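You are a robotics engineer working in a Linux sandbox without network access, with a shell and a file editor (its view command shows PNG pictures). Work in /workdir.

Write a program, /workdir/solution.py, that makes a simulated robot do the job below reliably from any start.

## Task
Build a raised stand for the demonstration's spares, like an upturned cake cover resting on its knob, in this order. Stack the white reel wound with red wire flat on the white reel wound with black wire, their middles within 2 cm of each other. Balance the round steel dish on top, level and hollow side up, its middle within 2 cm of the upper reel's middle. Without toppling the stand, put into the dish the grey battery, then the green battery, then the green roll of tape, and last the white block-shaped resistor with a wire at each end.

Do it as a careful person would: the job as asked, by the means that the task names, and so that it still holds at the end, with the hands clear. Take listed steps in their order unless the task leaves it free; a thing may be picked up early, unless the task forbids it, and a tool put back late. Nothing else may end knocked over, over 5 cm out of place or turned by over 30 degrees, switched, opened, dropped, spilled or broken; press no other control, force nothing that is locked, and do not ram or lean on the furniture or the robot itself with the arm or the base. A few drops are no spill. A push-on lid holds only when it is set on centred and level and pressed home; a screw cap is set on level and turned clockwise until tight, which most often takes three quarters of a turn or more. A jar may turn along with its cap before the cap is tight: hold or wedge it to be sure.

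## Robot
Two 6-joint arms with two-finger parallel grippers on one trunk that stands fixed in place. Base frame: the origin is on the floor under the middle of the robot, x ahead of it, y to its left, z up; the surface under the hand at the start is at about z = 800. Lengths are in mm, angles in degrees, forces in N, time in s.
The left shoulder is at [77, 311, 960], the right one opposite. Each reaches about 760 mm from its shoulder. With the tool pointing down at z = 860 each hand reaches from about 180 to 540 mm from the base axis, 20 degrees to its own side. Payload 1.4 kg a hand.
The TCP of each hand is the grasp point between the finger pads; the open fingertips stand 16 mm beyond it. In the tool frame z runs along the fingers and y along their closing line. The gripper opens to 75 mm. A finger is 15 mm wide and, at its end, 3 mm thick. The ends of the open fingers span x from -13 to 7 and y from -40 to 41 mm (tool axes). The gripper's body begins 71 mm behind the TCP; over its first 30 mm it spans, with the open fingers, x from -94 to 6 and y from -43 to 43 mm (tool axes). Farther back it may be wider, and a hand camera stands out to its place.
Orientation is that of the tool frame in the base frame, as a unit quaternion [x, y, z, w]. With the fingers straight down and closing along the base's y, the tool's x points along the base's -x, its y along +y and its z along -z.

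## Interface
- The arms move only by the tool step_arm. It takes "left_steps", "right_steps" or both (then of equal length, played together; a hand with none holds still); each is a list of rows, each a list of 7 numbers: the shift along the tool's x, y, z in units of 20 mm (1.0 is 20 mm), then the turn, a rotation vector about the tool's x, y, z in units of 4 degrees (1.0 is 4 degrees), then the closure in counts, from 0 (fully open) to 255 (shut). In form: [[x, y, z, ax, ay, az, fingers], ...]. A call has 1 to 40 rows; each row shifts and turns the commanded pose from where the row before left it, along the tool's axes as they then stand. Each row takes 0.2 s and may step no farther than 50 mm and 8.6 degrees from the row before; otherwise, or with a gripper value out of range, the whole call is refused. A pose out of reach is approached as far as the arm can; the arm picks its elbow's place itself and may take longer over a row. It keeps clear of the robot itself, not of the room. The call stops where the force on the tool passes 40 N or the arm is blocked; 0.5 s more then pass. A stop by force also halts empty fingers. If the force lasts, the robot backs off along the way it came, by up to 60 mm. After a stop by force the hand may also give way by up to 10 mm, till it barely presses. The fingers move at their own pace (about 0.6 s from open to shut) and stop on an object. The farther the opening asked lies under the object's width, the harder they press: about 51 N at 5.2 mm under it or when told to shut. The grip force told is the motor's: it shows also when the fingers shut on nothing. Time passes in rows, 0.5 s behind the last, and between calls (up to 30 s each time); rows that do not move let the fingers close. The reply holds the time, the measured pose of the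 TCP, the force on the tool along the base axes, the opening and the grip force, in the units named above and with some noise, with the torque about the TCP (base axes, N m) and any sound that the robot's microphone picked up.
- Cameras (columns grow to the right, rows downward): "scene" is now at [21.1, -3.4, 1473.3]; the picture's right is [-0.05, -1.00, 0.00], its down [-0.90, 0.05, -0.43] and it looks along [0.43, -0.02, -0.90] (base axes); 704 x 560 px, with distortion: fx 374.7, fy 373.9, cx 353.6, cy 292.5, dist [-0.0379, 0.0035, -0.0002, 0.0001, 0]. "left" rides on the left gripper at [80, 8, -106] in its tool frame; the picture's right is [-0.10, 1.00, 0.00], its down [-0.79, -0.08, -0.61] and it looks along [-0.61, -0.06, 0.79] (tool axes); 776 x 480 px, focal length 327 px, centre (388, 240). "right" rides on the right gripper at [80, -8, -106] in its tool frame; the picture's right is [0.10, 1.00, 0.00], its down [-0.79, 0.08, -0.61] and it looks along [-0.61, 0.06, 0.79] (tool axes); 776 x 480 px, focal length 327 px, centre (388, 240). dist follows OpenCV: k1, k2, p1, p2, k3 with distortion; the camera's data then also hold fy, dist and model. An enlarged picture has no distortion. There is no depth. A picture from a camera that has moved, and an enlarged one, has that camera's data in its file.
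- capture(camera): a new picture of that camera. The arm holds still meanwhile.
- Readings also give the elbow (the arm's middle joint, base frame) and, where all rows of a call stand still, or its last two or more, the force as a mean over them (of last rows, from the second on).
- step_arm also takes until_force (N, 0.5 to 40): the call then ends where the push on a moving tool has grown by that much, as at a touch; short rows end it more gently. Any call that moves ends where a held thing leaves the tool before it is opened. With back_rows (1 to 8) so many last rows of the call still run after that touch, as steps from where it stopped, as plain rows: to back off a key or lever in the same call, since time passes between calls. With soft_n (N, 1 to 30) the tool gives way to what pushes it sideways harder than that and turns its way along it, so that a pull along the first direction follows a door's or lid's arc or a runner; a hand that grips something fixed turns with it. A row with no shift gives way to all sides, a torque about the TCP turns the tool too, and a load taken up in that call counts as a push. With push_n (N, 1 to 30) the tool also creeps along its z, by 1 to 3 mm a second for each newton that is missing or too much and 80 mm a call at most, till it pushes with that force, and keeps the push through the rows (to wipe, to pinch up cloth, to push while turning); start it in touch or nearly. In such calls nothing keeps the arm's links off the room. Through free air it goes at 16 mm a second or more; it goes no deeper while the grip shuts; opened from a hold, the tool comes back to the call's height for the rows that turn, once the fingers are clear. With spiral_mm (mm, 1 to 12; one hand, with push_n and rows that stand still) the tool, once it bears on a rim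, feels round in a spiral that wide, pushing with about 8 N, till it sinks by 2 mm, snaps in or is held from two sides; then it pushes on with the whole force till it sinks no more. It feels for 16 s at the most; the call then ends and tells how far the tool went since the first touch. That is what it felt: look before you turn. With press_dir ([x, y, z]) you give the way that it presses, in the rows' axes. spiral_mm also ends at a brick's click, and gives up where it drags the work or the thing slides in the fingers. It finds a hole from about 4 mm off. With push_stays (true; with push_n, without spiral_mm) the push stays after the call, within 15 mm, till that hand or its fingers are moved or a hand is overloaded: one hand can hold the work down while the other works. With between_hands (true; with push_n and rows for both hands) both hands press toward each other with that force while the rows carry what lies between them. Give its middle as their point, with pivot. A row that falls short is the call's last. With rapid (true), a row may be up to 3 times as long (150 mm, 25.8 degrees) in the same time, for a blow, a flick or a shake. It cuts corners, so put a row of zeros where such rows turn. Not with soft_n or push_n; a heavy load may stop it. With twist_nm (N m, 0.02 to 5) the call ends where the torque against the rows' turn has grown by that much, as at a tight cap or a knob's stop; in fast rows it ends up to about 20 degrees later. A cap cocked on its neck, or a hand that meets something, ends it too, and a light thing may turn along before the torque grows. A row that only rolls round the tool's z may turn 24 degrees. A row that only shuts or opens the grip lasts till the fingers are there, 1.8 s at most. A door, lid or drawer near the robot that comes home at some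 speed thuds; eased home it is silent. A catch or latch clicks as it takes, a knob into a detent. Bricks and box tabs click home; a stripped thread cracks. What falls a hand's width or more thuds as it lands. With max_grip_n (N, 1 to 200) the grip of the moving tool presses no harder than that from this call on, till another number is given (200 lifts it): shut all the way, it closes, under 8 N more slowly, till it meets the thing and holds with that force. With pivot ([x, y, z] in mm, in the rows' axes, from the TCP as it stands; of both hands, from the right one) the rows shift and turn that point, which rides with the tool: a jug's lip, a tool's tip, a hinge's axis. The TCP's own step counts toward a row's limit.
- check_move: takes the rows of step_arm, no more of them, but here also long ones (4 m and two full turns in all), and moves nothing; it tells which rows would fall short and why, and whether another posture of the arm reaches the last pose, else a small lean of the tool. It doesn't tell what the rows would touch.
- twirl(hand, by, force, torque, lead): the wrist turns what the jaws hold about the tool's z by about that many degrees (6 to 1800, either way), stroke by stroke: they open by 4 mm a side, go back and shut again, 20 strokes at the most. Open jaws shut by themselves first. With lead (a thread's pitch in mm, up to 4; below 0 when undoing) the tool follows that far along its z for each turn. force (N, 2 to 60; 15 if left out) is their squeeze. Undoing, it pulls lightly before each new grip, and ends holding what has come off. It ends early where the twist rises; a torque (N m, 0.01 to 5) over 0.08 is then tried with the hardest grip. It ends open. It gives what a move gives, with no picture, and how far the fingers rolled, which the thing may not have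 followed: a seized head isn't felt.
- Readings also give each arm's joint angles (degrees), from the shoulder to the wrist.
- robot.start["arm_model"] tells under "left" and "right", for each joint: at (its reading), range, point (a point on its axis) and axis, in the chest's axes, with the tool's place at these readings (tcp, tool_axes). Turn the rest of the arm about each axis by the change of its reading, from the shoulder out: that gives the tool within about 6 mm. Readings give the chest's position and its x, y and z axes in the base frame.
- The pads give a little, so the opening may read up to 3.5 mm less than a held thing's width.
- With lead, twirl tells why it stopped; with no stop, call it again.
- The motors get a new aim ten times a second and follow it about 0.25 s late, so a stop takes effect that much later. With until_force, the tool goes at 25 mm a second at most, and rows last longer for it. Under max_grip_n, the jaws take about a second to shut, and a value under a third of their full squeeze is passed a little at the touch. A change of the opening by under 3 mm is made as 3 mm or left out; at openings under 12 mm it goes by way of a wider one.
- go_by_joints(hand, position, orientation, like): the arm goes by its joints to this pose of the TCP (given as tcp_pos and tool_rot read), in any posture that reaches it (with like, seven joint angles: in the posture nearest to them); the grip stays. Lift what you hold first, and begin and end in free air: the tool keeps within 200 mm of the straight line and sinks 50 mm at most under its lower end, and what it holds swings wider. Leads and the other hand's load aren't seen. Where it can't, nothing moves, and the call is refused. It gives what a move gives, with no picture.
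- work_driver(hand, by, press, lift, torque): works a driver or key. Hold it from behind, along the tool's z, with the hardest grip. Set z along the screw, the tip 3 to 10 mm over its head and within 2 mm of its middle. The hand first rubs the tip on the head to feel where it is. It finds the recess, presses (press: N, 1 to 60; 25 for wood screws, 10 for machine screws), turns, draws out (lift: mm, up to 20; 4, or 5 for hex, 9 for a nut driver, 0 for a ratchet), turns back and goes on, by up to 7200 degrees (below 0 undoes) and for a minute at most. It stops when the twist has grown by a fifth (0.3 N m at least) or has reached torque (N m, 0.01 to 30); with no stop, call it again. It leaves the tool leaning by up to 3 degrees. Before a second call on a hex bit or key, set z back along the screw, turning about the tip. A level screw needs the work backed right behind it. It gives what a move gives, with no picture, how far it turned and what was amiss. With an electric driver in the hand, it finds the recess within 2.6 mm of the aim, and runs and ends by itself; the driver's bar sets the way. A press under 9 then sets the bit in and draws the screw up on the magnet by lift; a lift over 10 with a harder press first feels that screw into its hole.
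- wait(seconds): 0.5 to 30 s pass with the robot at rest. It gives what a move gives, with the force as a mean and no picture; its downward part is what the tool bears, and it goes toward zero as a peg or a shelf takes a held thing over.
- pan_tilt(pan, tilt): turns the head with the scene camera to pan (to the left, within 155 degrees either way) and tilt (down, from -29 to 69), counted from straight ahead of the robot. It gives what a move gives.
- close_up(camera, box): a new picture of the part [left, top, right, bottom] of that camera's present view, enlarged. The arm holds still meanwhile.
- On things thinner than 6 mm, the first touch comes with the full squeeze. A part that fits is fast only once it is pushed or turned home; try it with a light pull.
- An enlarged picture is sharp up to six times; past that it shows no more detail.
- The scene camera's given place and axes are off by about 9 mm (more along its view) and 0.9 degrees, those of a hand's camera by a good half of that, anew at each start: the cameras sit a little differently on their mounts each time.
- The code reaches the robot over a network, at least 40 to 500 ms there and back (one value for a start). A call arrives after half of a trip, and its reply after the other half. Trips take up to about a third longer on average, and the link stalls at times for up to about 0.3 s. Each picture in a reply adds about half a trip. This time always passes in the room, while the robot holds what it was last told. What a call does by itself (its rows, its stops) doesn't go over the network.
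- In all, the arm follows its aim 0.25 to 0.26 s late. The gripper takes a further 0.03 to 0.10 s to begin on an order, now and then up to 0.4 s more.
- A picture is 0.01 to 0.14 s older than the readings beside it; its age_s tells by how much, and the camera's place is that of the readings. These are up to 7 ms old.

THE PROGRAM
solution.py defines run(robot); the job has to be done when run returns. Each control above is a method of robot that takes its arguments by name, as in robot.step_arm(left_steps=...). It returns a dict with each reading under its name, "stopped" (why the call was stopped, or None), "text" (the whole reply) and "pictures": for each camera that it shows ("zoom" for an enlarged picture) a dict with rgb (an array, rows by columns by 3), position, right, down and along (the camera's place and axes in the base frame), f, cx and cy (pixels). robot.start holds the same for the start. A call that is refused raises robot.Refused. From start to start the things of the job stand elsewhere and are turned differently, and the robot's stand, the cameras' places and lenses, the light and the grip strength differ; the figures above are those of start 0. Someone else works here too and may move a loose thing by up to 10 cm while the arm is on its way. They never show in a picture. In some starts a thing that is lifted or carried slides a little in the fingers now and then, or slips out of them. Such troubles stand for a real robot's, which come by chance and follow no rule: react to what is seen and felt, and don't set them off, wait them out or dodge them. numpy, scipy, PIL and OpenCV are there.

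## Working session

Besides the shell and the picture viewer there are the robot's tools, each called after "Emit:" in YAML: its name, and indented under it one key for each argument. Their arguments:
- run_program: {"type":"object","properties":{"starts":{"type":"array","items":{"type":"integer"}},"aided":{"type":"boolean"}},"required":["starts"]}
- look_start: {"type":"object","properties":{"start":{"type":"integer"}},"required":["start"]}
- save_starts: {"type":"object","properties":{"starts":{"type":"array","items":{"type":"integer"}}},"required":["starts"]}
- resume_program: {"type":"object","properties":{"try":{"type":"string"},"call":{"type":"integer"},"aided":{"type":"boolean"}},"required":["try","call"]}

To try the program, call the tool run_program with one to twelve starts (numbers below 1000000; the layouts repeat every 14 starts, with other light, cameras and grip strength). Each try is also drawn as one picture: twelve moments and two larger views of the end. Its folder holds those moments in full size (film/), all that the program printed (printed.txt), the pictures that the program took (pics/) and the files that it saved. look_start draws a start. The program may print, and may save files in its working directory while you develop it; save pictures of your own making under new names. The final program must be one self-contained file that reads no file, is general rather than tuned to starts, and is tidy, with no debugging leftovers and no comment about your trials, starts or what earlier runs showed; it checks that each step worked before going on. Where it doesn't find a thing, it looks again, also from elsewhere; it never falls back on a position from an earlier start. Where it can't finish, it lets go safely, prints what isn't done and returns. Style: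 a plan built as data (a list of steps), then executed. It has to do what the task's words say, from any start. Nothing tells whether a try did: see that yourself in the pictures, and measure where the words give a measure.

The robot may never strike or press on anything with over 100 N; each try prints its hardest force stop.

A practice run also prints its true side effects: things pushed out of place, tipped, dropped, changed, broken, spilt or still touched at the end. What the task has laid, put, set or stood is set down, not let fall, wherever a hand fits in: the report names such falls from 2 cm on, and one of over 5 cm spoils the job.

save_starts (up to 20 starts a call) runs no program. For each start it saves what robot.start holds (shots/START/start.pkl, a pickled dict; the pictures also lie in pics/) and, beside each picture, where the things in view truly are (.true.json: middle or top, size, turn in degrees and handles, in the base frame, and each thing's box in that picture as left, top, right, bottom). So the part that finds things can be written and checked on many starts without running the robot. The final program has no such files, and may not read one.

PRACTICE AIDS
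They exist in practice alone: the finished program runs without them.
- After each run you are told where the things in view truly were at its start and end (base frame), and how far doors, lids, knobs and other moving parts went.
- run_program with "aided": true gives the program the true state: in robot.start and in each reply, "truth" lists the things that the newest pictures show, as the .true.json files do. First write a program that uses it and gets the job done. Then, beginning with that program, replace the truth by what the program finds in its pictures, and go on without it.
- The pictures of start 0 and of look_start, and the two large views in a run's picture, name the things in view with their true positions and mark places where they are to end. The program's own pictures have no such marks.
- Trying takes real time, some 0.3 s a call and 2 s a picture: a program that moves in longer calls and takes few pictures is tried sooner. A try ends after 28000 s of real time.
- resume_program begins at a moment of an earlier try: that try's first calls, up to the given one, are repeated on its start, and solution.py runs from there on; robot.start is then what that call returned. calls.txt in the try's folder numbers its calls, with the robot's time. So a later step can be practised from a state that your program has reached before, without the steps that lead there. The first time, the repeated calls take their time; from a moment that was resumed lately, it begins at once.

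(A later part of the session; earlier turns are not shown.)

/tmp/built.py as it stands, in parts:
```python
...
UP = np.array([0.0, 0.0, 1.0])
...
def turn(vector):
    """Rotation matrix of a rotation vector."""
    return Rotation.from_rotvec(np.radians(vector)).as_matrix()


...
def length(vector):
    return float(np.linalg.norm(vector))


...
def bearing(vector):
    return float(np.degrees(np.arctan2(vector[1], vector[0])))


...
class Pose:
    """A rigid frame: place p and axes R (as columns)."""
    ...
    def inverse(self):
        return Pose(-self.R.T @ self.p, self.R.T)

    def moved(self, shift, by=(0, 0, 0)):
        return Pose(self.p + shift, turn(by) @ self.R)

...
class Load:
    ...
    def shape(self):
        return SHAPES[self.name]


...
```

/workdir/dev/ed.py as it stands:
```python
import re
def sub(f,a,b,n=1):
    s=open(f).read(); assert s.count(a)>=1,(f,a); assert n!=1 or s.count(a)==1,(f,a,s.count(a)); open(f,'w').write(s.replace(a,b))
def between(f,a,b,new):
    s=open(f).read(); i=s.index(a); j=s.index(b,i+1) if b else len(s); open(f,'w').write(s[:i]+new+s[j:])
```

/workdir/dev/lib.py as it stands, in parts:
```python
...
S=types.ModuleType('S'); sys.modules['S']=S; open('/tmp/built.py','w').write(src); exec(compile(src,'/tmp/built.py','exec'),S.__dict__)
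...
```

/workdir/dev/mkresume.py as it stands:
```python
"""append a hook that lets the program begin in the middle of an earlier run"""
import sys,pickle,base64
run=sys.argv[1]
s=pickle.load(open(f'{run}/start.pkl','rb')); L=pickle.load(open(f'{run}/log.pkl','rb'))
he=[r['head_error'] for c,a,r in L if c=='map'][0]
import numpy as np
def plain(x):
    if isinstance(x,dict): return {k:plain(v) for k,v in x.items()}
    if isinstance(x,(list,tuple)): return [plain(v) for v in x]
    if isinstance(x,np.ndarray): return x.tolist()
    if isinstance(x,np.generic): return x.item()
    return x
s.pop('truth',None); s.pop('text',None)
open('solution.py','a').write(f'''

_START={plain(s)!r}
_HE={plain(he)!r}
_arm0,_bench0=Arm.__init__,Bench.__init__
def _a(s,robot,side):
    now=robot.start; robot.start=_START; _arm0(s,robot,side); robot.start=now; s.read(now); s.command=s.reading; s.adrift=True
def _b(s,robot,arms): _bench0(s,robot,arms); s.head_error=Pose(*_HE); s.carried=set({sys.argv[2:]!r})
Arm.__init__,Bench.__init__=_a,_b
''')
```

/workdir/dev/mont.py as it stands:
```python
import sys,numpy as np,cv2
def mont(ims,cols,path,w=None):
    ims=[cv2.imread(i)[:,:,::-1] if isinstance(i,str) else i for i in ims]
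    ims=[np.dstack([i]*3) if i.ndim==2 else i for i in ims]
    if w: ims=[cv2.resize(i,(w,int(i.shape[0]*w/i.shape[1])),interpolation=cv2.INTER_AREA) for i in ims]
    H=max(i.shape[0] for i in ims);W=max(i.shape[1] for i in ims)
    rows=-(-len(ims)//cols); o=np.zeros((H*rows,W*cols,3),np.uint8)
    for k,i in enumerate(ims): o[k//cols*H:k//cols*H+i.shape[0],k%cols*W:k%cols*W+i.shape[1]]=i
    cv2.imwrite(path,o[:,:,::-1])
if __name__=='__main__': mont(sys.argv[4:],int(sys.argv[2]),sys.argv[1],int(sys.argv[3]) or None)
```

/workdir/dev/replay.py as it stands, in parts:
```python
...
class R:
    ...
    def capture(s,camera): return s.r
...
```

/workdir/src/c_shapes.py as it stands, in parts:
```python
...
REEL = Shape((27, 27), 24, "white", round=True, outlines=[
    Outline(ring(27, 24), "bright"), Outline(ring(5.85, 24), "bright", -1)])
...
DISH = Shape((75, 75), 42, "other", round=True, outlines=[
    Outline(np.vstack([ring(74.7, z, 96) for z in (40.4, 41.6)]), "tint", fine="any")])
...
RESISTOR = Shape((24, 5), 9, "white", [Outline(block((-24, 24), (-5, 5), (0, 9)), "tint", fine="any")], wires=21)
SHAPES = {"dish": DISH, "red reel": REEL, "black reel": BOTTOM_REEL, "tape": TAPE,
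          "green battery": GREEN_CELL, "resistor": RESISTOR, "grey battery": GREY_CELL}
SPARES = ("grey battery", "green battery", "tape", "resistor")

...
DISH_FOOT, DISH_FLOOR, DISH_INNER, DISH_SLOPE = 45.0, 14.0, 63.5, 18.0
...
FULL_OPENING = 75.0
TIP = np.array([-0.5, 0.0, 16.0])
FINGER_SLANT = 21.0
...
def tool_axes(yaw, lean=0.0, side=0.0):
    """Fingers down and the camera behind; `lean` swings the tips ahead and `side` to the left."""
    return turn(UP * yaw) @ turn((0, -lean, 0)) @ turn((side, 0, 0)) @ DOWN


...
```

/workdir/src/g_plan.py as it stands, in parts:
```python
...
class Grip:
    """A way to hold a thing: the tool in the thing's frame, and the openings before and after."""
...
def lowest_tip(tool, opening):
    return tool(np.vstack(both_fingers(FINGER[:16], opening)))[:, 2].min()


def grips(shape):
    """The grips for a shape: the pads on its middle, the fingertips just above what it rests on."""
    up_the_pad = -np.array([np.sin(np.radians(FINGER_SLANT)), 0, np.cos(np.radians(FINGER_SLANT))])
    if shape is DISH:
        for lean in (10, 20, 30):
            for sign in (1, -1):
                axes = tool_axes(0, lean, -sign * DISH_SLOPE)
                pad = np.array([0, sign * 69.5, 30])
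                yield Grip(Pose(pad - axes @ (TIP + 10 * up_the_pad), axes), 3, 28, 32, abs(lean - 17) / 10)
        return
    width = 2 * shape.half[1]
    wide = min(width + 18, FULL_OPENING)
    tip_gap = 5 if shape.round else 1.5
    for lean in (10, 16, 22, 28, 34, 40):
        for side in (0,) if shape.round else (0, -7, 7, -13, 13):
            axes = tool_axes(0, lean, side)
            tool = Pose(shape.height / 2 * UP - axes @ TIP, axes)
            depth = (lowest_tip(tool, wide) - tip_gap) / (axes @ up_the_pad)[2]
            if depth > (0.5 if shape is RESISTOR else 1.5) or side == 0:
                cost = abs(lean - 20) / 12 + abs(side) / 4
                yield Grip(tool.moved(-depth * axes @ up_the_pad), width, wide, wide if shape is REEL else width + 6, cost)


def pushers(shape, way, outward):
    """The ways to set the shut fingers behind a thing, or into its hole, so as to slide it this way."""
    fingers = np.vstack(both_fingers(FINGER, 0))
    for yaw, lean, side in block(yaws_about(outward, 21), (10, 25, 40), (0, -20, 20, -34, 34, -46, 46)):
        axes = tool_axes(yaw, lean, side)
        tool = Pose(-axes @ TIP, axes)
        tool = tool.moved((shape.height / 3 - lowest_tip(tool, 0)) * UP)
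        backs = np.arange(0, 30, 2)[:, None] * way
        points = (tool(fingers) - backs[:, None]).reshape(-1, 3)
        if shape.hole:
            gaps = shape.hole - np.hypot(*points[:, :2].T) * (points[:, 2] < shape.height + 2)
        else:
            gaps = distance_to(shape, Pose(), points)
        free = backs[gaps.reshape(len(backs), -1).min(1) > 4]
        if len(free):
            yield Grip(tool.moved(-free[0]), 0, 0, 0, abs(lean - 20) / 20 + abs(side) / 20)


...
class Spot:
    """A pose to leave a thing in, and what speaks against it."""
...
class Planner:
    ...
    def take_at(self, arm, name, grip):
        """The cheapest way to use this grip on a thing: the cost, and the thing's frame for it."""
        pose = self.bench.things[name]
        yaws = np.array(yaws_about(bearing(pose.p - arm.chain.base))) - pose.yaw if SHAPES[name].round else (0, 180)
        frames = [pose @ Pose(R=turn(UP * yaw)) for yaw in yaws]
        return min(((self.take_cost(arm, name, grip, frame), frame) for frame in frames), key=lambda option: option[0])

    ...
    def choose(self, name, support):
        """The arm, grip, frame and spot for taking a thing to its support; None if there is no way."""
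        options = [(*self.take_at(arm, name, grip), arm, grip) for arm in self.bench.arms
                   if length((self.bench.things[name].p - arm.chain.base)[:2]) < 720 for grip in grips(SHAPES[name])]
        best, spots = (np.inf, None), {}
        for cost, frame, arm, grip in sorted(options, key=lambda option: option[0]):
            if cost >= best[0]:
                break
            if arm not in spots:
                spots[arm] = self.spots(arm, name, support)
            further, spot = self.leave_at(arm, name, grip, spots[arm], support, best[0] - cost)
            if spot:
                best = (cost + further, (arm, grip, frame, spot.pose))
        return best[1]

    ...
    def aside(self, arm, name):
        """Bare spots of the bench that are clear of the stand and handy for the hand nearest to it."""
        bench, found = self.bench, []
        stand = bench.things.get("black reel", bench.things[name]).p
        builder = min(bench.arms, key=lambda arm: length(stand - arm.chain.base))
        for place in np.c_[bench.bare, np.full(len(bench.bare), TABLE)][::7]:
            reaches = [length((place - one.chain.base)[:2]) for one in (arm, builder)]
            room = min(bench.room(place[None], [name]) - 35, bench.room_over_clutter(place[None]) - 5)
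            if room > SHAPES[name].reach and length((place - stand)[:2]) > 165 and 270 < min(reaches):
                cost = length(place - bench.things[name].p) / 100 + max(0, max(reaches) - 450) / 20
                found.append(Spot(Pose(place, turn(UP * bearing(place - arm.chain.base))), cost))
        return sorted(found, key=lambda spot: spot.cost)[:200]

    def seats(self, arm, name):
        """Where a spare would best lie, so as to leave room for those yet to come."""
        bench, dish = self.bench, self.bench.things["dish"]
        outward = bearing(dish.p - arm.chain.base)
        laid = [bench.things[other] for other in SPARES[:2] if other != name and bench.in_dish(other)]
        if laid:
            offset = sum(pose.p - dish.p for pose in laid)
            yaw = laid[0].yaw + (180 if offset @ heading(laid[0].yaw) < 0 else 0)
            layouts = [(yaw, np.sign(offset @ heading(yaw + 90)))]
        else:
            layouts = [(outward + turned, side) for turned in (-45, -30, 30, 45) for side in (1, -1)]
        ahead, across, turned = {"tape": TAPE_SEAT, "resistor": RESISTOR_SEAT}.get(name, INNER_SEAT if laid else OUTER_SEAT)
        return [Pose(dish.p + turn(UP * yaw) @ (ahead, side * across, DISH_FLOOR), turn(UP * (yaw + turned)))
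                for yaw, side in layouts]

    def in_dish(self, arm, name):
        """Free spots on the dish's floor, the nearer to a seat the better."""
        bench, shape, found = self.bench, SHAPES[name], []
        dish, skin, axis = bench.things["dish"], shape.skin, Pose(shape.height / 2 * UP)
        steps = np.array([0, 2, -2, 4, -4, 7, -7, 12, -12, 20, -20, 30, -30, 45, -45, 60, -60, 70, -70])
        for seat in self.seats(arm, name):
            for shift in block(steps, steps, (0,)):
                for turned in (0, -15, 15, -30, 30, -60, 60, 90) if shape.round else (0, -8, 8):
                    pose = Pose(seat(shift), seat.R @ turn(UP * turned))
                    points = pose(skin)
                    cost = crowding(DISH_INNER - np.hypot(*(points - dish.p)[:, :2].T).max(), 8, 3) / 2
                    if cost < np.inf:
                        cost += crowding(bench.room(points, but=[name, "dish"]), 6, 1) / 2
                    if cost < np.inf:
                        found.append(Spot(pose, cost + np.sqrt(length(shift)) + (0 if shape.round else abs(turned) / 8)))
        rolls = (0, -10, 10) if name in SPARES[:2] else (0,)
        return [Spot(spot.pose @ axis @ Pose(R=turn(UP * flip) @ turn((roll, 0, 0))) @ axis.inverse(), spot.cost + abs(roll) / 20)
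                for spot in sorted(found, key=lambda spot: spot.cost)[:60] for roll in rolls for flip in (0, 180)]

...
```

```bash
cd /workdir && cat > /tmp/e.py <<'E'
import sys; sys.path.insert(0,'dev')
from ed import *
f='src/g_plan.py'
between(f,'def grips(shape):','def pushers(','''def grips(shape, by_ends=False):
    """The grips for a shape: the pads on its middle, the fingertips just above what it rests on."""
    up_the_pad = -np.array([np.sin(np.radians(FINGER_SLANT)), 0, np.cos(np.radians(FINGER_SLANT))])
    if shape is DISH:
        for lean in (10, 20, 30):
            for sign in (1, -1):
                axes = tool_axes(0, lean, -sign * DISH_SLOPE)
                pad = np.array([0, sign * 69.5, 30])
                yield Grip(Pose(pad - axes @ (TIP + 10 * up_the_pad), axes), 3, 28, 32, abs(lean - 17) / 10)
        return
    width = 2 * shape.half[0 if by_ends else 1]
    wide = min(width + 18, FULL_OPENING)
    loose = wide if shape is REEL else width + 6
    tip_gap = 5 if shape.round else 1.5
    for lean in (10, 16, 22, 28, 34, 40):
        for side in (0,) if shape.round or by_ends else (0, -7, 7, -13, 13):
            axes = tool_axes(90 if by_ends else 0, lean, side)
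            tool = Pose(shape.height / 2 * UP - axes @ TIP, axes)
            depth = (lowest_tip(tool, wide) - tip_gap) / (axes @ up_the_pad)[2]
            if depth > (0.5 if shape is RESISTOR else 1.5) or side == 0:
                cost = abs(lean - 20) / 12 + abs(side) / 4 + (5 if by_ends else 0)
                yield Grip(tool.moved(-depth * axes @ up_the_pad), width, wide, loose, cost)


''')
sub(f,'''        options = [(*self.take_at(arm, name, grip), arm, grip) for arm in self.bench.arms
                   if length((self.bench.things[name].p - arm.chain.base)[:2]) < 720 for grip in grips(SHAPES[name])]
''','''        ways = list(grips(SHAPES[name]))
        if name in BATTERIES and support is None:
            ways += grips(SHAPES[name], by_ends=True)
        options = [(*self.take_at(arm, name, grip), arm, grip) for arm in self.bench.arms
                   if length((self.bench.things[name].p - arm.chain.base)[:2]) < 720 for grip in ways]
''')
sub(f,'''                found.append(Spot(Pose(place, turn(UP * bearing(place - arm.chain.base))), cost))
        return sorted(found, key=lambda spot: spot.cost)[:200]
''','''                for turned in (0, -45) if name in BATTERIES else (0,):
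                    axes = turn(UP * (bearing(place - arm.chain.base) + turned))
                    found.append(Spot(Pose(place, axes), cost + abs(turned) / 90))
        return sorted(found, key=lambda spot: spot.cost)[:200]
''')
sub(f,'for other in SPARES[:2] if','for other in BATTERIES if')
sub(f,'if name in SPARES[:2] else','if name in BATTERIES else')
sub('src/c_shapes.py','SPARES = ("grey battery", "green battery", "tape", "resistor")','BATTERIES = ("grey battery", "green battery")\nSPARES = (*BATTERIES, "tape", "resistor")')
E
python3 /tmp/e.py && ./build && python3 dev/mkresume.py runs/023_start48
```

```text
1783 solution.py
```

Emit:
resume_program:
  try: "023_start48"
  call: 218
  aided: true

```text
start 48: the program ran to its end; ended at 790 s after 469 calls; force stops 0; side effects: dish on the floor; dish was dropped, not set down; picture: runs/025_start48/film.png
truly, at the start (base frame, mm): red reel of hook-up wire middle [390.0, 227.0, 812.0], turned -80.0 degrees; black reel of hook-up wire middle [387.0, -94.0, 812.0], turned -129.0 degrees; steel parts dish middle [413.0, 63.0, 821.0], turned -42.0 degrees; grey penlight cell middle [376.0, -397.0, 807.0], turned -150.0 degrees; green penlight cell middle [449.0, -382.0, 807.0], turned -60.0 degrees; insulating tape middle [445.0, -206.0, 809.0], turned -4.0 degrees; cement power resistor middle [342.0, -198.0, 804.0], turned 5.0 degrees; calculator equals key middle [591.0, -237.0, 816.0], slid to -0.0 (shut 0.0, open 2.0); calculator plus key middle [591.0, -260.0, 816.0], slid to -0.0 (shut 0.0, open 2.0); calculator zero key middle [591.0, -214.0, 816.0], slid to -0.0 (shut 0.0, open 2.0); calculator clear key middle [591.0, -191.0, 816.0], slid to -0.0 (shut 0.0, open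 2.0); calculator three key middle [614.0, -237.0, 816.0], slid to -0.0 (shut 0.0, open 2.0); calculator minus key middle [614.0, -260.0, 816.0], slid to -0.0 (shut 0.0, open 2.0); calculator two key middle [614.0, -214.0, 816.0], slid to -0.0 (shut 0.0, open 2.0); calculator one key middle [614.0, -191.0, 816.0], slid to -0.0 (shut 0.0, open 2.0); calculator six key middle [636.0, -237.0, 816.0], slid to -0.0 (shut 0.0, open 2.0)
truly, at the end (base frame, mm): red reel of hook-up wire middle [389.0, -106.0, 836.0], turned -19.0 degrees; black reel of hook-up wire middle [385.0, -109.0, 812.0], turned -128.0 degrees; grey penlight cell middle [502.0, -293.0, 807.0], turned -46.0 degrees; green penlight cell middle [449.0, -382.0, 807.0], turned -60.0 degrees; insulating tape middle [448.0, -212.0, 809.0], turned -4.0 degrees; cement power resistor middle [374.0, -303.0, 804.0], turned 0.0 degrees
truly, parts that move: calculator equals key slides from 0 (shut) to 2 (open) mm: -0 at the start, -0 to -0 on the way, -0 at the end; calculator plus key slides from 0 (shut) to 2 (open) mm: -0 at the start, -0 to -0 on the way, -0 at the end; calculator zero key slides from 0 (shut) to 2 (open) mm: -0 at the start, -0 to -0 on the way, -0 at the end; calculator clear key slides from 0 (shut) to 2 (open) mm: -0 at the start, -0 to -0 on the way, -0 at the end; calculator three key slides from 0 (shut) to 2 (open) mm: -0 at the start, -0 to -0 on the way, -0 at the end; calculator minus key slides from 0 (shut) to 2 (open) mm: -0 at the start, -0 to -0 on the way, -0 at the end; calculator two key slides from 0 (shut) to 2 (open) mm: -0 at the start, -0 to -0 on the way, -0 at the end; calculator one key slides from 0 (shut) to 2 (open) mm: -0 at the start, -0 to -0 on the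 way, -0 at the end
                                                                                                                                                                                                                                                                                                                                                                                                                                                                                                                                                                                                                                                                                                                                                                                                                                                                                                                                                                                                                                                                                                                                                                                                                                                                                                                                                                                                                                                                                                                                                                                                                                                                                                                                                                                                                                                                                                                                                                                                                                                                                                                                                                                                                                                                                                                                                                                                                                                                            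                                                                                                                     
.
```

```bash
cd /workdir && grep -vE "^ *$" runs/025_start48/printed.txt | cut -c1-230 | sed -n '1,90p' | grep -vE "sight (right|left) (None|grey|red|resi|black)" | head -70
```

```text
[13 291s] SURVEY 7.4s
[13 291s]   map dish [405.2 -55.2 838.3] yaw -4 tilt 24.9 | true [399.0, -52.0, 837.0] tilt 25 yaw -46.0
[13 291s]   map red reel [ 424.6 -161.5  812. ] yaw 0 tilt 0.0 | true [419.0, -158.0, 812.0] tilt 0 yaw -89.0
[13 291s]   map tape [ 453.9 -215.8  809.5] yaw 0 tilt 0.0 | true [448.0, -212.0, 809.0] tilt 0 yaw -4.0
[13 291s]   map green battery [ 453.9 -384.9  807. ] yaw 120 tilt 0.0 | true [449.0, -382.0, 807.0] tilt 0 yaw -60.0
[13 291s]   MISSING {'resistor', 'black reel', 'grey battery'}
[13 291s] CHOOSE ('dish', None) ('right', 'yaw 25 lean 6 side -3', 'room 39') 1.0s
[17 308s]   sight right dish fix [-0.1 -1.4 -1.2 -0.2 -0.2  0.4] [dish:0.9 red r:0.9 tape:0.9]
[20 311s]   sight right dish fix [-0.7  0.6  0.1  0.1 -0.1  0.1] [dish:0.9 red r:1.0 tape:0.9]
[23 314s]   sight right dish fix [-0.3 -0.1 -0.   0.  -0.  -0. ] [dish:0.8 red r:1.0 tape:0.9]
[29 322s]   grip right (0,) 4.2 moved [ 1.6  0.9 -0.3] | true [396.0, -58.0, 836.0] tilt 24 yaw -40.0
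[31 324s] LEAVE dish None [ 365. -480.  821.] yaw -30 lean 18 side 18 
[34 332s]   watch 0.81 [ 3.3  0.3  0.4  1.3 -0.4 -0. ] [ 365.1 -481.4  862.2] tilt 1.7 | true [359.0, -478.0, 863.0] tilt 2 yaw -98.0  RELERR [ 0.5  0.1 -0.8]
[37 335s]   watch 0.87 [-1.   1.8  1.5  0.2 -0.  -0. ] [ 363.5 -476.9  845.7] tilt 0.7 | true [359.0, -474.0, 845.0] tilt 1 yaw -99.0  RELERR [-1.1  0.6  0.7]
[40 337s]   watch 0.88 [ 1.6  4.1 -0.3 -0.  -0.5 -0. ] [ 363.6 -478.2  831.6] tilt 0.4 | true [359.0, -477.0, 829.0] tilt 0 yaw -101.0  RELERR [-1.   2.3  2.6]
[46 346s]   grip right (32,) 32.1 moved [3.3 0.3 0.8] | true [361.0, -479.0, 821.0] tilt 0 yaw -100.0
[60 353s] SURVEY 4.8s
[60 353s]   map dish [ 366.4 -481.9  821. ] yaw -31 tilt 0.0 | true [361.0, -479.0, 821.0] tilt 0 yaw -100.0
[60 353s]   map black reel [ 391.3 -112.3  812. ] yaw 0 tilt 0.0 | true [385.0, -109.0, 812.0] tilt 0 yaw -128.0
[60 353s]   map resistor [ 503.1 -123.9  804.5] yaw 60 tilt 0.0 | true [497.0, -120.0, 804.0] tilt 0 yaw 60.0
[60 353s]   map grey battery [ 481.2 -138.2  807. ] yaw 66 tilt 0.0 | true [475.0, -135.0, 807.0] tilt 129 yaw -113.0
[60 353s] CHOOSE ('red reel', 'black reel') ('right', 'yaw -39 lean 22 side -0', 'room 17') 0.4s
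[71 376s]   grip right (0,) 52.4 moved [-0.2  1.  -0.4] | true [419.0, -158.0, 812.0] tilt 0 yaw -89.0
[73 378s] LEAVE red reel black reel [ 0.  0. 36.] yaw 30 lean 21 side 0 
[87 397s]   settle TOUCH [-0.5  0.9  8.3] -> [ 2.5  1.8  1.6  0.7 -0.5  0. ] lead [-2.7 -1.8 -4.7]
[88 399s]   grip right (72,) 72.4 moved [-0.6  0.4  0. ] | true [389.0, -106.0, 836.0] tilt 0 yaw -19.0
[102 408s] SURVEY 2.6s
[102 408s]   map red reel [ 395.5 -108.8  836. ] yaw 30 tilt 0.0 | true [389.0, -106.0, 836.0] tilt 0 yaw -19.0
[102 408s] CHOOSE ('grey battery', None) ('right', 'yaw -23 lean 22 side 0', 'room 5') 0.7s
[113 430s]   grip right (0,) 49.4 moved [-0.3  0.7 -0.4] | true [475.0, -135.0, 807.0] tilt 129 yaw -113.0
[115 432s] LEAVE grey battery None [ 505. -300.  807.] yaw 45 lean 22 side -0 
[127 450s]   grip right (56,) 55.4 moved [ 0.1 -0.4  0.3] | true [504.0, -293.0, 807.0] tilt 176 yaw -45.0
[141 460s] SURVEY 1.0s
[141 460s]   map grey battery [ 506.8 -295.7  807. ] yaw 134 tilt 0.0 | true [502.0, -293.0, 807.0] tilt 171 yaw -46.0
[141 460s] CHOOSE ('resistor', None) ('right', 'yaw 60 lean 22 side 0', 'room 35') 0.5s
[152 480s]   settle  [-0.5 -0.1 18.1] -> [-0.1 -0.3 -1.9  0.   0.2 -0.2] lead [-0.4 -0.8  2. ]
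[157 486s]   grip right (0,) 9.1 moved [-0.9 -1.4 -1.1] | true [498.0, -121.0, 805.0] tilt 0 yaw 60.0
[159 488s] LEAVE resistor None [ 380.  -305.   804.5] yaw -1 lean 22 side -0 
[171 505s]   grip right (16,) 16.0 moved [ 0.3 -0.  -0.5] | true [374.0, -303.0, 804.0] tilt 0 yaw 0.0
[185 513s] SURVEY 1.1s
[185 513s]   map resistor [ 379.2 -305.8  804.5] yaw -0 tilt 0.0 | true [374.0, -303.0, 804.0] tilt 0 yaw 0.0
[185 513s] CHOOSE ('dish', 'red reel') ('right', 'yaw -54 lean 21 side 17', 'room 69') 0.3s
[187 519s]   sight right dish fix [ 4.7  1.6 -3.1  1.2 -0.2  0.1] [dish:0.9 green:0.7]
[190 522s]   sight right dish fix [ 0.1  0.8 -0.1 -0.2 -0.3  0.3] [dish:0.9 green:0.7]
[197 529s]   sight right dish fix [ 0.3  0.1  0.5  0.2 -0.1  0. ] [dish:1.0]
[201 534s]   grip right (0,) 4.8 moved [ 2.5 -0.5  0.6] | true [359.0, -472.0, 823.0] tilt 3 yaw -92.0
[203 536s] LEAVE dish red reel [ 0.  0. 45.] yaw 17 lean 19 side 18 
[204 539s] STOPPED stopped in row 7 (right hand): the held thing left the tool; the commanded pose is now the measured one
Trying to put the dish on the red reel: the right arm stopped: stopped in row 7 (right hand): the held thing left the tool; the commanded pose is now the measured one
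[205 540s] SOUND heard: thud, thud
[221 543s] SURVEY 1.7s
[221 543s]   MISSING {'dish'}
Trying to put the dish on the red reel: the dish is nowhere to be seen
[264 591s] SURVEY 1.5s
```

View /workdir/runs/025_start48/film.png

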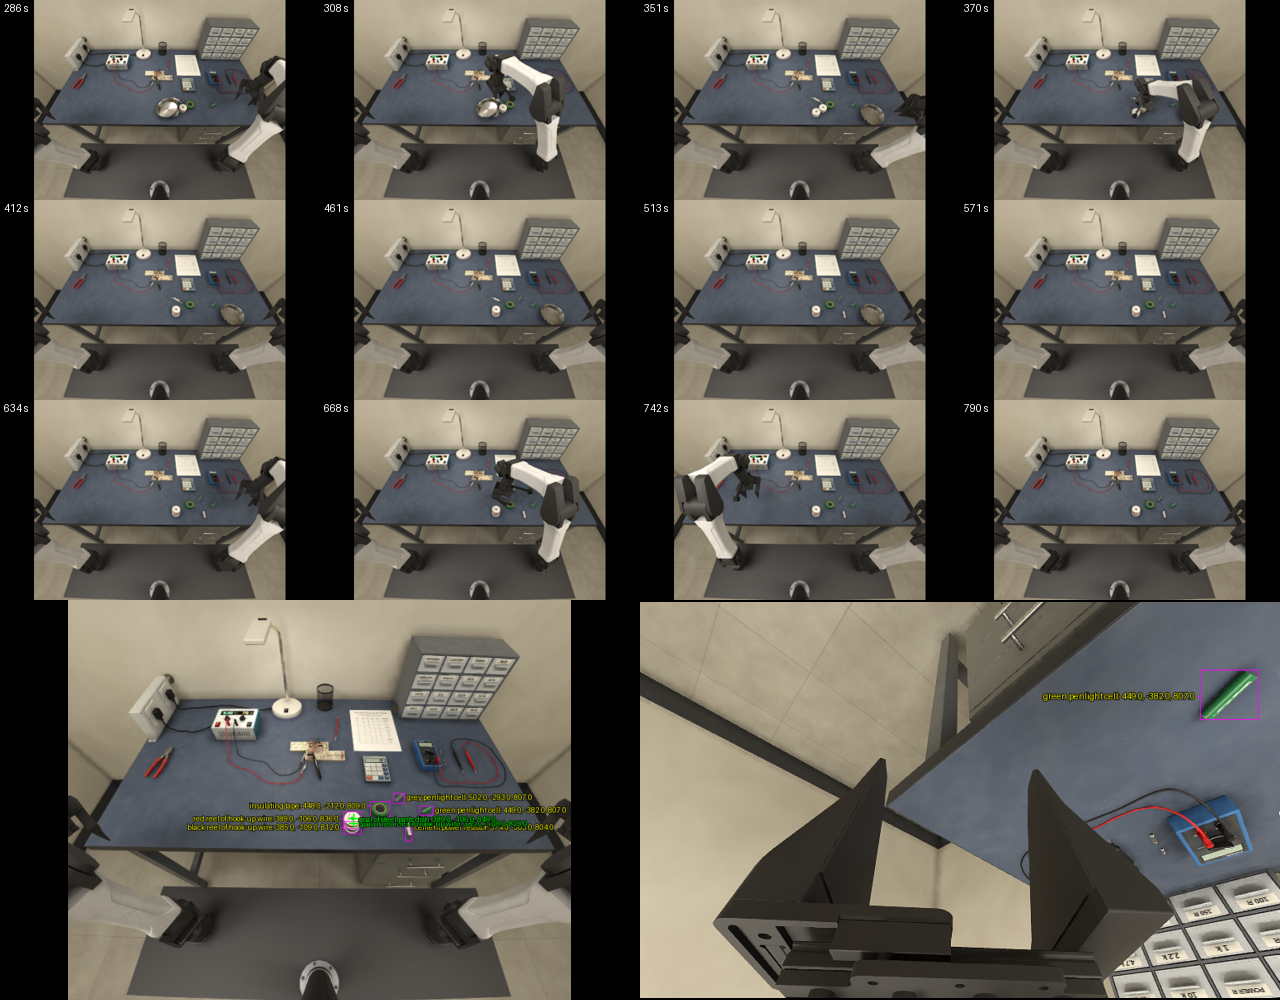

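```bash
cd /workdir && cat > dev/dish_grips.py <<'E'
from lib import *
for run in sys.argv[1:]:
    if not os.path.exists(f'{run}/log.pkl'): continue
    L=pickle.load(open(f'{run}/log.pkl','rb'))
    for i,(c,a,r) in enumerate(L):
        if c=='step_arm' and a.get('max_grip_n')==200:
            side='left' if 'left_steps' in a else 'right'
            if a[side+'_steps'][0][6]<250: continue
            o=[]; tr=None
            for c2,a2,r2 in L[i:i+40]:
                if c2=='step_arm':
                    if a2.get(side+'_steps',[[0]*7])[-1][6]<250: break
                    o.append(f"{r2[side+'_gripper_width']:.1f}"+('!' if r2['stopped'] else ''))
                    if r2['stopped']: break
            st=[r2 for c2,a2,r2 in L[i:i+12] if c2=='state' and r2['load']]
            ih=''
            for s in st[:2]:
                P=S.Pose(*s['load'][1]); ih+=f" tcp{P.inverse().p.round(0)}"
            print(run[5:],side[0],f"F{r[side+'_grip_force']:.0f}",' '.join(o[:6]),ih)
E
./py dev/dish_grips.py runs/019_* runs/02[0-5]_*
```

```text
020_start11 l F58 2.4 2.4 2.4 2.4 2.4 2.4  tcp[-5. 72. 33.] tcp[-6. 72. 35.]
020_start20 r F57 2.7 2.3 2.3 2.3 2.3 2.3  tcp[ -6. -72.  35.] tcp[ -5. -70.  36.]
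020_start21 l F58 4.3 4.3 4.3 4.3 4.3 4.3  tcp[-6. 71. 35.] tcp[-3. 72. 36.]
020_start22 l F55 2.5 2.5 2.5 2.5 2.5 2.5  tcp[-6. 72. 35.] tcp[-3. 71. 37.]
020_start23 r F56 2.4 2.4 2.4 2.4 2.4 2.4  tcp[ -6. -72.  34.] tcp[ -4. -70.  35.]
020_start24 l F52 2.5 2.5 2.5 2.5 2.5 2.5  tcp[-7. 71. 35.] tcp[-5. 73. 38.]
020_start25 l F59 3.0 3.0 3.0 3.0 3.0 3.0  tcp[-6. 71. 35.] tcp[-4. 73. 37.]
020_start27 l F50 4.0 4.0 4.0 4.0 4.0 4.0  tcp[-6. 71. 35.] tcp[-6. 71. 37.]
021_start28 l F39 0.0 0.0 
021_start29 r F38 0.0 0.0 
021_start29 l F53 3.9 3.9 3.9 0.0!  tcp[-6. 72. 35.]
021_start29 l F53 4.7 4.7 4.7 4.7 4.7 4.7  tcp[-8. 70. 32.] tcp[-5. 69. 32.]
021_start29 r F41 0.0 0.0 
021_start30 l F45 0.0 0.0 
021_start31 l F53 4.4 4.4 4.4 0.0!  tcp[-6. 72. 35.]
021_start31 l F53 4.2 4.2 4.2 4.2 4.2 4.2  tcp[-6. 72. 35.] tcp[-3. 71. 36.]
021_start31 r F41 0.0 0.0 
021_start31 r F41 0.0 0.0 
021_start32 l F41 0.0 0.0 
021_start32 r F44 0.0 0.0 
021_start32 r F57 3.9 3.9 3.9 3.9 3.9 3.9  tcp[ -6. -72.  36.] tcp[ -4. -71.  37.]
021_start32 r F44 0.0 0.0 
021_start33 r F51 4.2 4.2 4.2 12.9  tcp[ -7. -72.  34.]
021_start33 r F37 0.0 0.0 
022_start100 l F59 2.4 2.4 2.4 2.4 2.4 2.4  tcp[-6. 72. 34.] tcp[-4. 72. 37.]
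022_start101 l F53 4.8 4.8 4.8 4.8 4.8 4.8  tcp[-6. 72. 35.] tcp[-4. 71. 35.]
022_start102 r F57 4.0 4.0 4.0 4.0 4.0 4.0  tcp[ -6. -72.  33.] tcp[ -4. -71.  35.]
022_start103 r F51 4.3 4.3 4.3 3.0 3.0 3.0  tcp[ -7. -71.  35.] tcp[ -4. -69.  35.]
022_start104 r F57 3.4 3.4 3.4 2.6 2.6 2.6  tcp[ -7. -71.  35.] tcp[ -7. -70.  36.]
022_start105 l F58 3.2 3.2 3.2 3.2 3.2 3.2  tcp[-6. 72. 34.] tcp[-6. 72. 34.]
022_start106 l F55 3.1 3.1 3.1 3.1 3.1 3.1  tcp[-5. 71. 35.] tcp[-3. 69. 35.]
022_start107 r F56 2.6 2.6 2.6 2.6 2.6 2.6  tcp[ -5. -71.  33.] tcp[ -5. -70.  34.]
022_start108 l F53 2.4 2.4 2.4 2.4 2.4 2.4  tcp[-6. 72. 35.] tcp[-6. 72. 35.]
022_start109 l F58 2.9 2.9 2.9 2.9 2.9 2.9  tcp[-7. 71. 35.] tcp[-5. 72. 37.]
022_start110 l F60 3.4 3.4 3.4 3.4 3.4 3.4  tcp[-7. 72. 35.] tcp[-6. 73. 38.]
022_start111 l F50 4.6 4.6 4.6 4.6 4.6 4.6  tcp[-7. 71. 33.] tcp[-6. 73. 36.]
023_start44 l F59 4.2 4.2 4.2 4.2 4.2 4.2  tcp[-6. 72. 34.] tcp[-4. 71. 36.]
023_start46 r F57 4.1 4.1 3.0 3.0 3.0 3.0  tcp[ -6. -72.  34.] tcp[ -3. -69.  33.]
023_start47 r F51 4.4 4.4 4.4 4.4 4.4 4.4  tcp[ -6. -71.  34.] tcp[ -3. -69.  35.]
023_start48 r F57 4.7 4.7 0.0!  tcp[ -6. -71.  35.]
023_start51 r F56 2.9 2.9 2.4 2.4 2.4 2.4  tcp[ -6. -72.  34.] tcp[ -3. -71.  36.]
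024_start48 r F57 4.0 4.0 4.0 4.0 4.0 4.0  tcp[ -5. -71.  34.] tcp[ -8. -70.  35.]
024_start48 r F57 2.5 2.5 2.4 2.4 2.4 2.4  tcp[ -6. -72.  34.] tcp[ -4. -73.  40.]
025_start48 r F57 4.2 4.2 4.2 4.1 4.1 4.2  tcp[ -7. -72.  34.] tcp[ -6. -71.  38.]
025_start48 r F57 4.8 4.7 0.0!  tcp[ -6. -71.  33.]
```

```bash
cd /workdir && grep -n -A4 "grip right (0,) 4.8" runs/025_start48/printed.txt | cut -c1-260; grep -n -A4 "grip right (0,) 4.7" runs/023_start48/printed.txt | cut -c1-260; grep -n -A3 "grip right (0,) [24].[05]" runs/024_start48/printed.txt | cut -c1-260;  cat > /tmp/q.py <<'E'
from lib import *
for run in('runs/025_start48','runs/023_start48'):
    L=pickle.load(open(f'{run}/log.pkl','rb'))
    i=next(i for i,(c,a,r) in enumerate(L) if c=='step_arm' and r['stopped'])
    for c,a,r in L[i-5:i+1]:
        if c=='step_arm':
            d=[t for t in r.get('truth') or [] if 'dish' in t['name']]
            print(r['t'],r['right_tcp_pos'],r['right_ft_force'],r['right_wrist_torque'],r['right_gripper_width'],r['right_joint angles'],d and (d[0]['centre'],d[0]['tilt']))
    print(np.array(L[i][1]['right_steps']).round(2)[:24,:6])
E
./py /tmp/q.py; grep -l "left the tool" runs/*/printed.txt | tr '\n' ' '
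```

```text
72:[201 534s]   grip right (0,) 4.8 moved [ 2.5 -0.5  0.6] | true [359.0, -472.0, 823.0] tilt 3 yaw -92.0
73-[203 536s]   sight right None fix [0. 0. 0. 0. 0. 0.] [!green] load 0.75 d[ 5.5 -0.9 -1.3 -0.3 -0.8 -4.5] at [ 355.  -470.3  845.1] tilt 2.7 | true [347.0, -467.0, 845.0] tilt 3 yaw -93.0
74-[203 536s] LEAVE dish red reel [ 0.  0. 45.] yaw 17 lean 19 side 18 
75-[204 539s] STOPPED stopped in row 7 (right hand): the held thing left the tool; the commanded pose is now the measured one
76-Trying to put the dish on the red reel: the right arm stopped: stopped in row 7 (right hand): the held thing left the tool; the commanded pose is now the measured one
66:[168 225s]   grip right (0,) 4.7 moved [1.8 4.2 1.4] | true [396.0, 134.0, 822.0] tilt 2 yaw -37.0
67-[170 227s]   sight right None fix [0. 0. 0. 0. 0. 0.] [] load 0.86 d[ 7.8 -0.8 -0.8 -0.9  0.1 -5.1] at [398.4 120.1 836.1] tilt 2.6 | true [391.0, 123.0, 835.0] tilt 3 yaw -37.0
68-[170 227s] LEAVE dish red reel [ 0.  0. 45.] yaw 17 lean 19 side 17 
69-[171 233s] STOPPED stopped in row 21 (right hand): the held thing left the tool; the commanded pose is now the measured one
70-Trying to put the dish on the red reel: the right arm stopped: stopped in row 21 (right hand): the held thing left the tool; the commanded pose is now the measured one
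12:[26 318s]   grip right (0,) 4.0 moved [ 0.7 -0.  -2.8] | true [397.0, -56.0, 836.0] tilt 24 yaw -41.0
13-[28 320s]   sight right None fix [ 0.7  0.2  0.3  0.  -0.1  0. ] [red r:1.0 tape:0.9] load 0.72 d[ 4.2 -1.1 -0.7 -1.9  0.3 -6.3] at [401.5 -63.  864.7] tilt 25.4 | true [396.0, -60.0, 865.0] tilt 26 yaw -41.0
14-[28 320s] LEAVE dish None [ 365. -480.  821.] yaw -31 lean 19 side 17 
15-[30 329s]   sight right None fix [0. 0. 0. 0. 0. 0.] [!green] load 0.71 d[-0.7  1.9  1.7  0.4  0.2 -0.3] at [ 361.  -482.8  859.9] tilt 2.9 | true [358.0, -478.0, 861.0] tilt 2 yaw -101.0
--
68:[166 455s]   grip right (0,) 2.5 moved [ 7.  -0.9  2.6] | true [361.0, -474.0, 823.0] tilt 3 yaw -91.0
69-[168 457s]   sight right None fix [0. 0. 0. 0. 0. 0.] [!green] load 0.74 d[12.3 -1.8  3.9 -0.2  1.9 -6.3] at [ 358.  -474.5  845.3] tilt 2.1 | true [353.0, -472.0, 845.0] tilt 2 yaw -90.0
70-[168 457s] LEAVE dish red reel [ 0.  0. 45.] yaw 15 lean 20 side 19 
71-[170 464s]   sight right None fix [ 1.5 -5.9  2.4 -1.6 -0.4 -0.5] [!red r tape:1.0 !grey ] load 0.76 d[ 0.  -2.2 -1.5  0.2  0.6 -0.2] at [ 390.  -121.9  908.2] tilt 4.1 | true [382.0, -118.0, 907.0] tilt 4 yaw -35.0
532.8 [296.3, -509.1, 834.5] [0.5, 0.7, 1.4] [-0.01, 0.05, 0.0] 28.7 [-49.6, 9.0, 0.0, 132.2, 16.0, 76.4, 7.4] ([361.0, -479.0, 821.0], 0)
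534.3 [298.8, -509.6, 835.1] [0.1, 0.3, 2.0] [0.17, -0.04, 0.06] 4.8 [-49.5, 9.0, 0.0, 132.3, 15.3, 76.3, 7.9] ([359.0, -472.0, 823.0], 3)
536.4 [288.4, -503.2, 861.5] [0.4, -0.1, -4.7] [-0.15, 0.14, -0.02] 4.7 [-49.4, 5.0, 0.0, 128.7, 25.9, 77.9, 7.7] ([347.0, -467.0, 845.0], 3)
538.7 [299.9, -474.4, 930.1] [0.4, 0.1, 0.3] [-0.1, -0.06, -0.05] 0.0 [-44.0, -2.7, 0.0, 119.7, 42.7, 77.3, 6.5] ([203.0, -493.0, 210.0], 108)
[[-0.08  0.09 -0.46  0.08  0.11  0.02]
 [-0.16  0.18 -0.93  0.17  0.22  0.03]
 [-0.15  0.17 -0.93  0.17  0.22  0.03]
 [-0.07  0.08 -0.47  0.08  0.11  0.02]
 [ 0.27  0.39  0.01 -0.18  0.12 -0.45]
 [ 0.52  0.8   0.03 -0.36  0.24 -0.9 ]
 [ 0.47  0.83  0.05 -0.36  0.24 -0.9 ]
 [ 0.41  0.85  0.08 -0.36  0.24 -0.9 ]
 [ 0.36  0.87  0.11 -0.36  0.25 -0.9 ]
 [ 0.3   0.89  0.14 -0.36  0.25 -0.9 ]
 [ 0.24  0.9   0.17 -0.36  0.25 -0.9 ]
 [ 0.18  0.91  0.19 -0.36  0.25 -0.9 ]
 [ 0.12  0.92  0.22 -0.36  0.26 -0.9 ]
 [ 0.06  0.92  0.24 -0.36  0.26 -0.9 ]
 [-0.01  0.91  0.27 -0.36  0.26 -0.9 ]
 [-0.07  0.9   0.29 -0.36  0.26 -0.9 ]
 [-0.13  0.89  0.31 -0.36  0.27 -0.9 ]
 [-0.19  0.87  0.33 -0.36  0.27 -0.89]
 [-0.25  0.85  0.34 -0.36  0.27 -0.89]
 [-0.31  0.82  0.36 -0.36  0.27 -0.89]
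 [-0.37  0.79  0.37 -0.36  0.28 -0.89]
 [-0.42  0.76  0.38 -0.36  0.28 -0.89]
 [-0.24  0.36  0.2  -0.18  0.14 -0.45]
 [ 0.03 -0.03  0.09  0.   -0.    0.  ]]
223.9 [421.2, 66.0, 838.2] [-2.6, -2.9, 1.2] [-0.02, 0.05, -0.01] 28.1 [40.2, 47.0, 0.0, 73.2, 35.7, 77.7, 15.4] ([401.0, 133.0, 821.0], 0)
225.4 [422.9, 70.2, 839.6] [-1.6, -2.0, 1.6] [0.02, 0.08, -0.03] 4.7 [40.2, 47.0, 0.0, 73.2, 34.7, 77.3, 16.3] ([396.0, 134.0, 822.0], 2)
227.4 [418.2, 60.5, 857.4] [-1.3, -1.5, -5.3] [-0.12, -0.11, 0.05] 4.7 [40.1, 47.0, 0.0, 67.9, 43.8, 78.7, 16.0] ([391.0, 123.0, 835.0], 3)
233.2 [409.2, -128.1, 921.0] [-0.3, 0.6, -0.4] [0.01, -0.02, 0.01] 0.0 [18.5, 19.0, 0.0, 97.3, 44.8, 72.6, 3.5] ([399.0, -52.0, 837.0], 25)
[[-0.07  0.07 -0.48  0.15  0.2   0.03]
 [-0.06  0.07 -0.48  0.14  0.2   0.03]
 [-0.06  0.07 -0.48  0.14  0.2   0.03]
 [-0.02  0.02 -0.16  0.05  0.07  0.01]
 [-0.02  0.02 -0.16  0.05  0.07  0.01]
 [-0.02  0.02 -0.16  0.05  0.07  0.01]
 [ 0.05 -0.09 -0.05  0.   -0.01  0.02]
 [ 0.05 -0.09 -0.05  0.   -0.01  0.02]
 [ 0.05 -0.09 -0.05  0.   -0.01  0.02]
 [ 0.05 -0.1  -0.05  0.   -0.01  0.02]
 [ 0.19 -0.38 -0.2   0.01 -0.05  0.09]
 [ 0.19 -0.38 -0.2   0.01 -0.05  0.09]
 [ 0.37 -0.77 -0.39  0.01 -0.09  0.19]
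 [ 0.36 -0.77 -0.4   0.01 -0.09  0.18]
 [ 0.34 -0.78 -0.4   0.01 -0.09  0.18]
 [ 0.33 -0.78 -0.4   0.01 -0.09  0.18]
 [ 0.32 -0.79 -0.4   0.01 -0.09  0.18]
 [ 0.31 -0.79 -0.4   0.01 -0.09  0.18]
 [ 0.29 -0.79 -0.4   0.01 -0.09  0.18]
 [ 0.28 -0.8  -0.4   0.02 -0.1   0.18]
 [ 0.27 -0.8  -0.4   0.02 -0.1   0.18]
 [ 0.25 -0.81 -0.41  0.02 -0.1   0.18]
 [ 0.12 -0.4  -0.2   0.01 -0.05  0.09]
 [ 0.    0.    0.    0.    0.    0.  ]]
runs/021_start29/printed.txt runs/021_start31/printed.txt runs/022_start104/printed.txt runs/023_start48/printed.txt runs/025_start48/printed.txt 
```

```bash
cd /workdir && sed -n 198,207p runs/025_start48/calls.txt; wc -l runs/025_start48/calls.txt; cat > /tmp/q.py <<'E'
from lib import *
L=pickle.load(open('runs/025_start48/log.pkl','rb'))
i=next(i for i,(c,a,r) in enumerate(L) if c=='step_arm' and r['stopped'])
rows=L[i][1]['right_steps']
open('/workdir/solution.py','w').write(f'''
ROWS={rows!r}
def run(robot):
    def show(k,r):
        d=[t for t in r.get('truth') or [] if 'dish' in t['name']]
        print(k,r['t'],r['right_tcp_pos'],r['right_gripper_width'],r['right_grip_force'],r['right_ft_force'],d and (d[0]['centre'],d[0]['tilt'],d[0]['yaw']),r['stopped'])
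    show('start',robot.start)
    show('cap',robot.capture(camera='right'))
    for k,row in enumerate(ROWS[:14]):
        r=robot.step_arm(right_steps=[row]); show(k,r)
        if r['stopped']: break
    print(' '*2600+'.')
''')
E
./py /tmp/q.py; grep -n "53[0-9]\.[0-9] s" runs/025_start48/calls.txt
```

```text
198 260.9 s capture
199 261.1 s capture
200 263.8 s step_arm
201 264.0 s capture
202 264.2 s capture
203 265.9 s step_arm
204 267.9 s step_arm
205 272.7 s step_arm
206 272.9 s capture
207 273.3 s capture
687 runs/025_start48/calls.txt
416:416 530.7 s step_arm
417:417 531.8 s step_arm
418:418 532.8 s step_arm
419:419 534.3 s step_arm
420:420 536.4 s step_arm
421:421 536.5 s capture
422:422 538.7 s step_arm
```

Emit:
resume_program:
  try: "025_start48"
  call: 421
  aided: true

```text
start 48: the program crashed; ended at 536 s after 1 calls; force stops 0; side effects: dish is still touched; picture: runs/026_start48/film.png
truly, at the start (base frame, mm): red reel of hook-up wire middle [390.0, 227.0, 812.0], turned -80.0 degrees; black reel of hook-up wire middle [387.0, -94.0, 812.0], turned -129.0 degrees; steel parts dish middle [413.0, 63.0, 821.0], turned -42.0 degrees; grey penlight cell middle [376.0, -397.0, 807.0], turned -150.0 degrees; green penlight cell middle [449.0, -382.0, 807.0], turned -60.0 degrees; insulating tape middle [445.0, -206.0, 809.0], turned -4.0 degrees; cement power resistor middle [342.0, -198.0, 804.0], turned 5.0 degrees; calculator equals key middle [591.0, -237.0, 816.0], slid to -0.0 (shut 0.0, open 2.0); calculator plus key middle [591.0, -260.0, 816.0], slid to -0.0 (shut 0.0, open 2.0); calculator zero key middle [591.0, -214.0, 816.0], slid to -0.0 (shut 0.0, open 2.0); calculator clear key middle [591.0,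 -191.0, 816.0], slid to -0.0 (shut 0.0, open 2.0); calculator three key middle [614.0, -237.0, 816.0], slid to -0.0 (shut 0.0, open 2.0); calculator minus key middle [614.0, -260.0, 816.0], slid to -0.0 (shut 0.0, open 2.0); calculator two key middle [614.0, -214.0, 816.0], slid to -0.0 (shut 0.0, open 2.0); calculator one key middle [614.0, -191.0, 816.0], slid to -0.0 (shut 0.0, open 2.0); calculator six key middle [636.0, -237.0, 816.0], slid to -0.0 (shut 0.0, open 2.0)
truly, at the end (base frame, mm): red reel of hook-up wire middle [388.0, -106.0, 836.0], turned -23.0 degrees; black reel of hook-up wire middle [385.0, -109.0, 812.0], turned -127.0 degrees; steel parts dish middle [348.0, -468.0, 845.0], turned -96.0 degrees; grey penlight cell middle [501.0, -292.0, 807.0], turned -46.0 degrees; green penlight cell middle [449.0, -382.0, 807.0], turned -60.0 degrees; insulating tape middle [448.0, -212.0, 809.0], turned -4.0 degrees; cement power resistor middle [373.0, -303.0, 804.0], turned 0.0 degrees; red meter lead plug middle [656.0, -463.0, 840.0], turned -90.0 degrees; black meter lead plug middle [656.0, -437.0, 840.0], turned -90.0 degrees; calculator plus key middle [591.0, -260.0, 816.0], slid to -0.0 (shut 0.0, open 2.0); calculator equals key middle [591.0, -237.0, 816.0], slid to -0.0 (shut 0.0, open 2.0); long glass fuse middle [690.0, -525.0, 803.0], turned -5.0 degrees; calculator minus key middle [614.0, -260.0, 816.0], slid to -0.0 (shut 0.0, open 2.0); red meter lead middle [669.0, -642.0, 806.0]; black meter lead middle [676.0, -644.0, 806.0]; calculator zero key middle [591.0, -214.0, 816.0], slid to -0.0 (shut 0.0, open 2.0)
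truly, parts that move: calculator equals key slides from 0 (shut) to 2 (open) mm: -0 at the start, -0 to -0 on the way, -0 at the end; calculator plus key slides from 0 (shut) to 2 (open) mm: -0 at the start, -0 to -0 on the way, -0 at the end; calculator zero key slides from 0 (shut) to 2 (open) mm: -0 at the start, -0 to -0 on the way, -0 at the end; calculator clear key slides from 0 (shut) to 2 (open) mm: -0 at the start, -0 to -0 on the way, -0 at the end; calculator three key slides from 0 (shut) to 2 (open) mm: -0 at the start, -0 to -0 on the way, -0 at the end; calculator minus key slides from 0 (shut) to 2 (open) mm: -0 at the start, -0 to -0 on the way, -0 at the end; calculator two key slides from 0 (shut) to 2 (open) mm: -0 at the start, -0 to -0 on the way, -0 at the end; calculator one key slides from 0 (shut) to 2 (open) mm: -0 at the start, -0 to -0 on the way, -0 at the end
start 535.9 [288.5, -503.5, 861.4] 4.6 57.4 [0.6, 0.6, -4.9] ([348.0, -468.0, 844.0], 2, -96.0) None
Traceback (most recent call last):
  File "solution.py", line 8, in run
    show('cap',robot.capture(camera='right'))
    ~~~~^^^^^^^^^^^^^^^^^^^^^^^^^^^^^^^^^^^^^
  File "solution.py", line 6, in show
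    print(k,r['t'],r['right_tcp_pos'],r['right_gripper_width'],r['right_grip_force'],r['right_ft_force'],d and (d[0]['centre'],d[0]['tilt'],d[0]['yaw']),r['stopped'])
            ~^^^^^
KeyError: 't'
```

```bash
cd /workdir && sed -i "s/show('cap',robot.capture(camera='right'))/robot.capture(camera='right')/" solution.py
```

```text
(no output)
```

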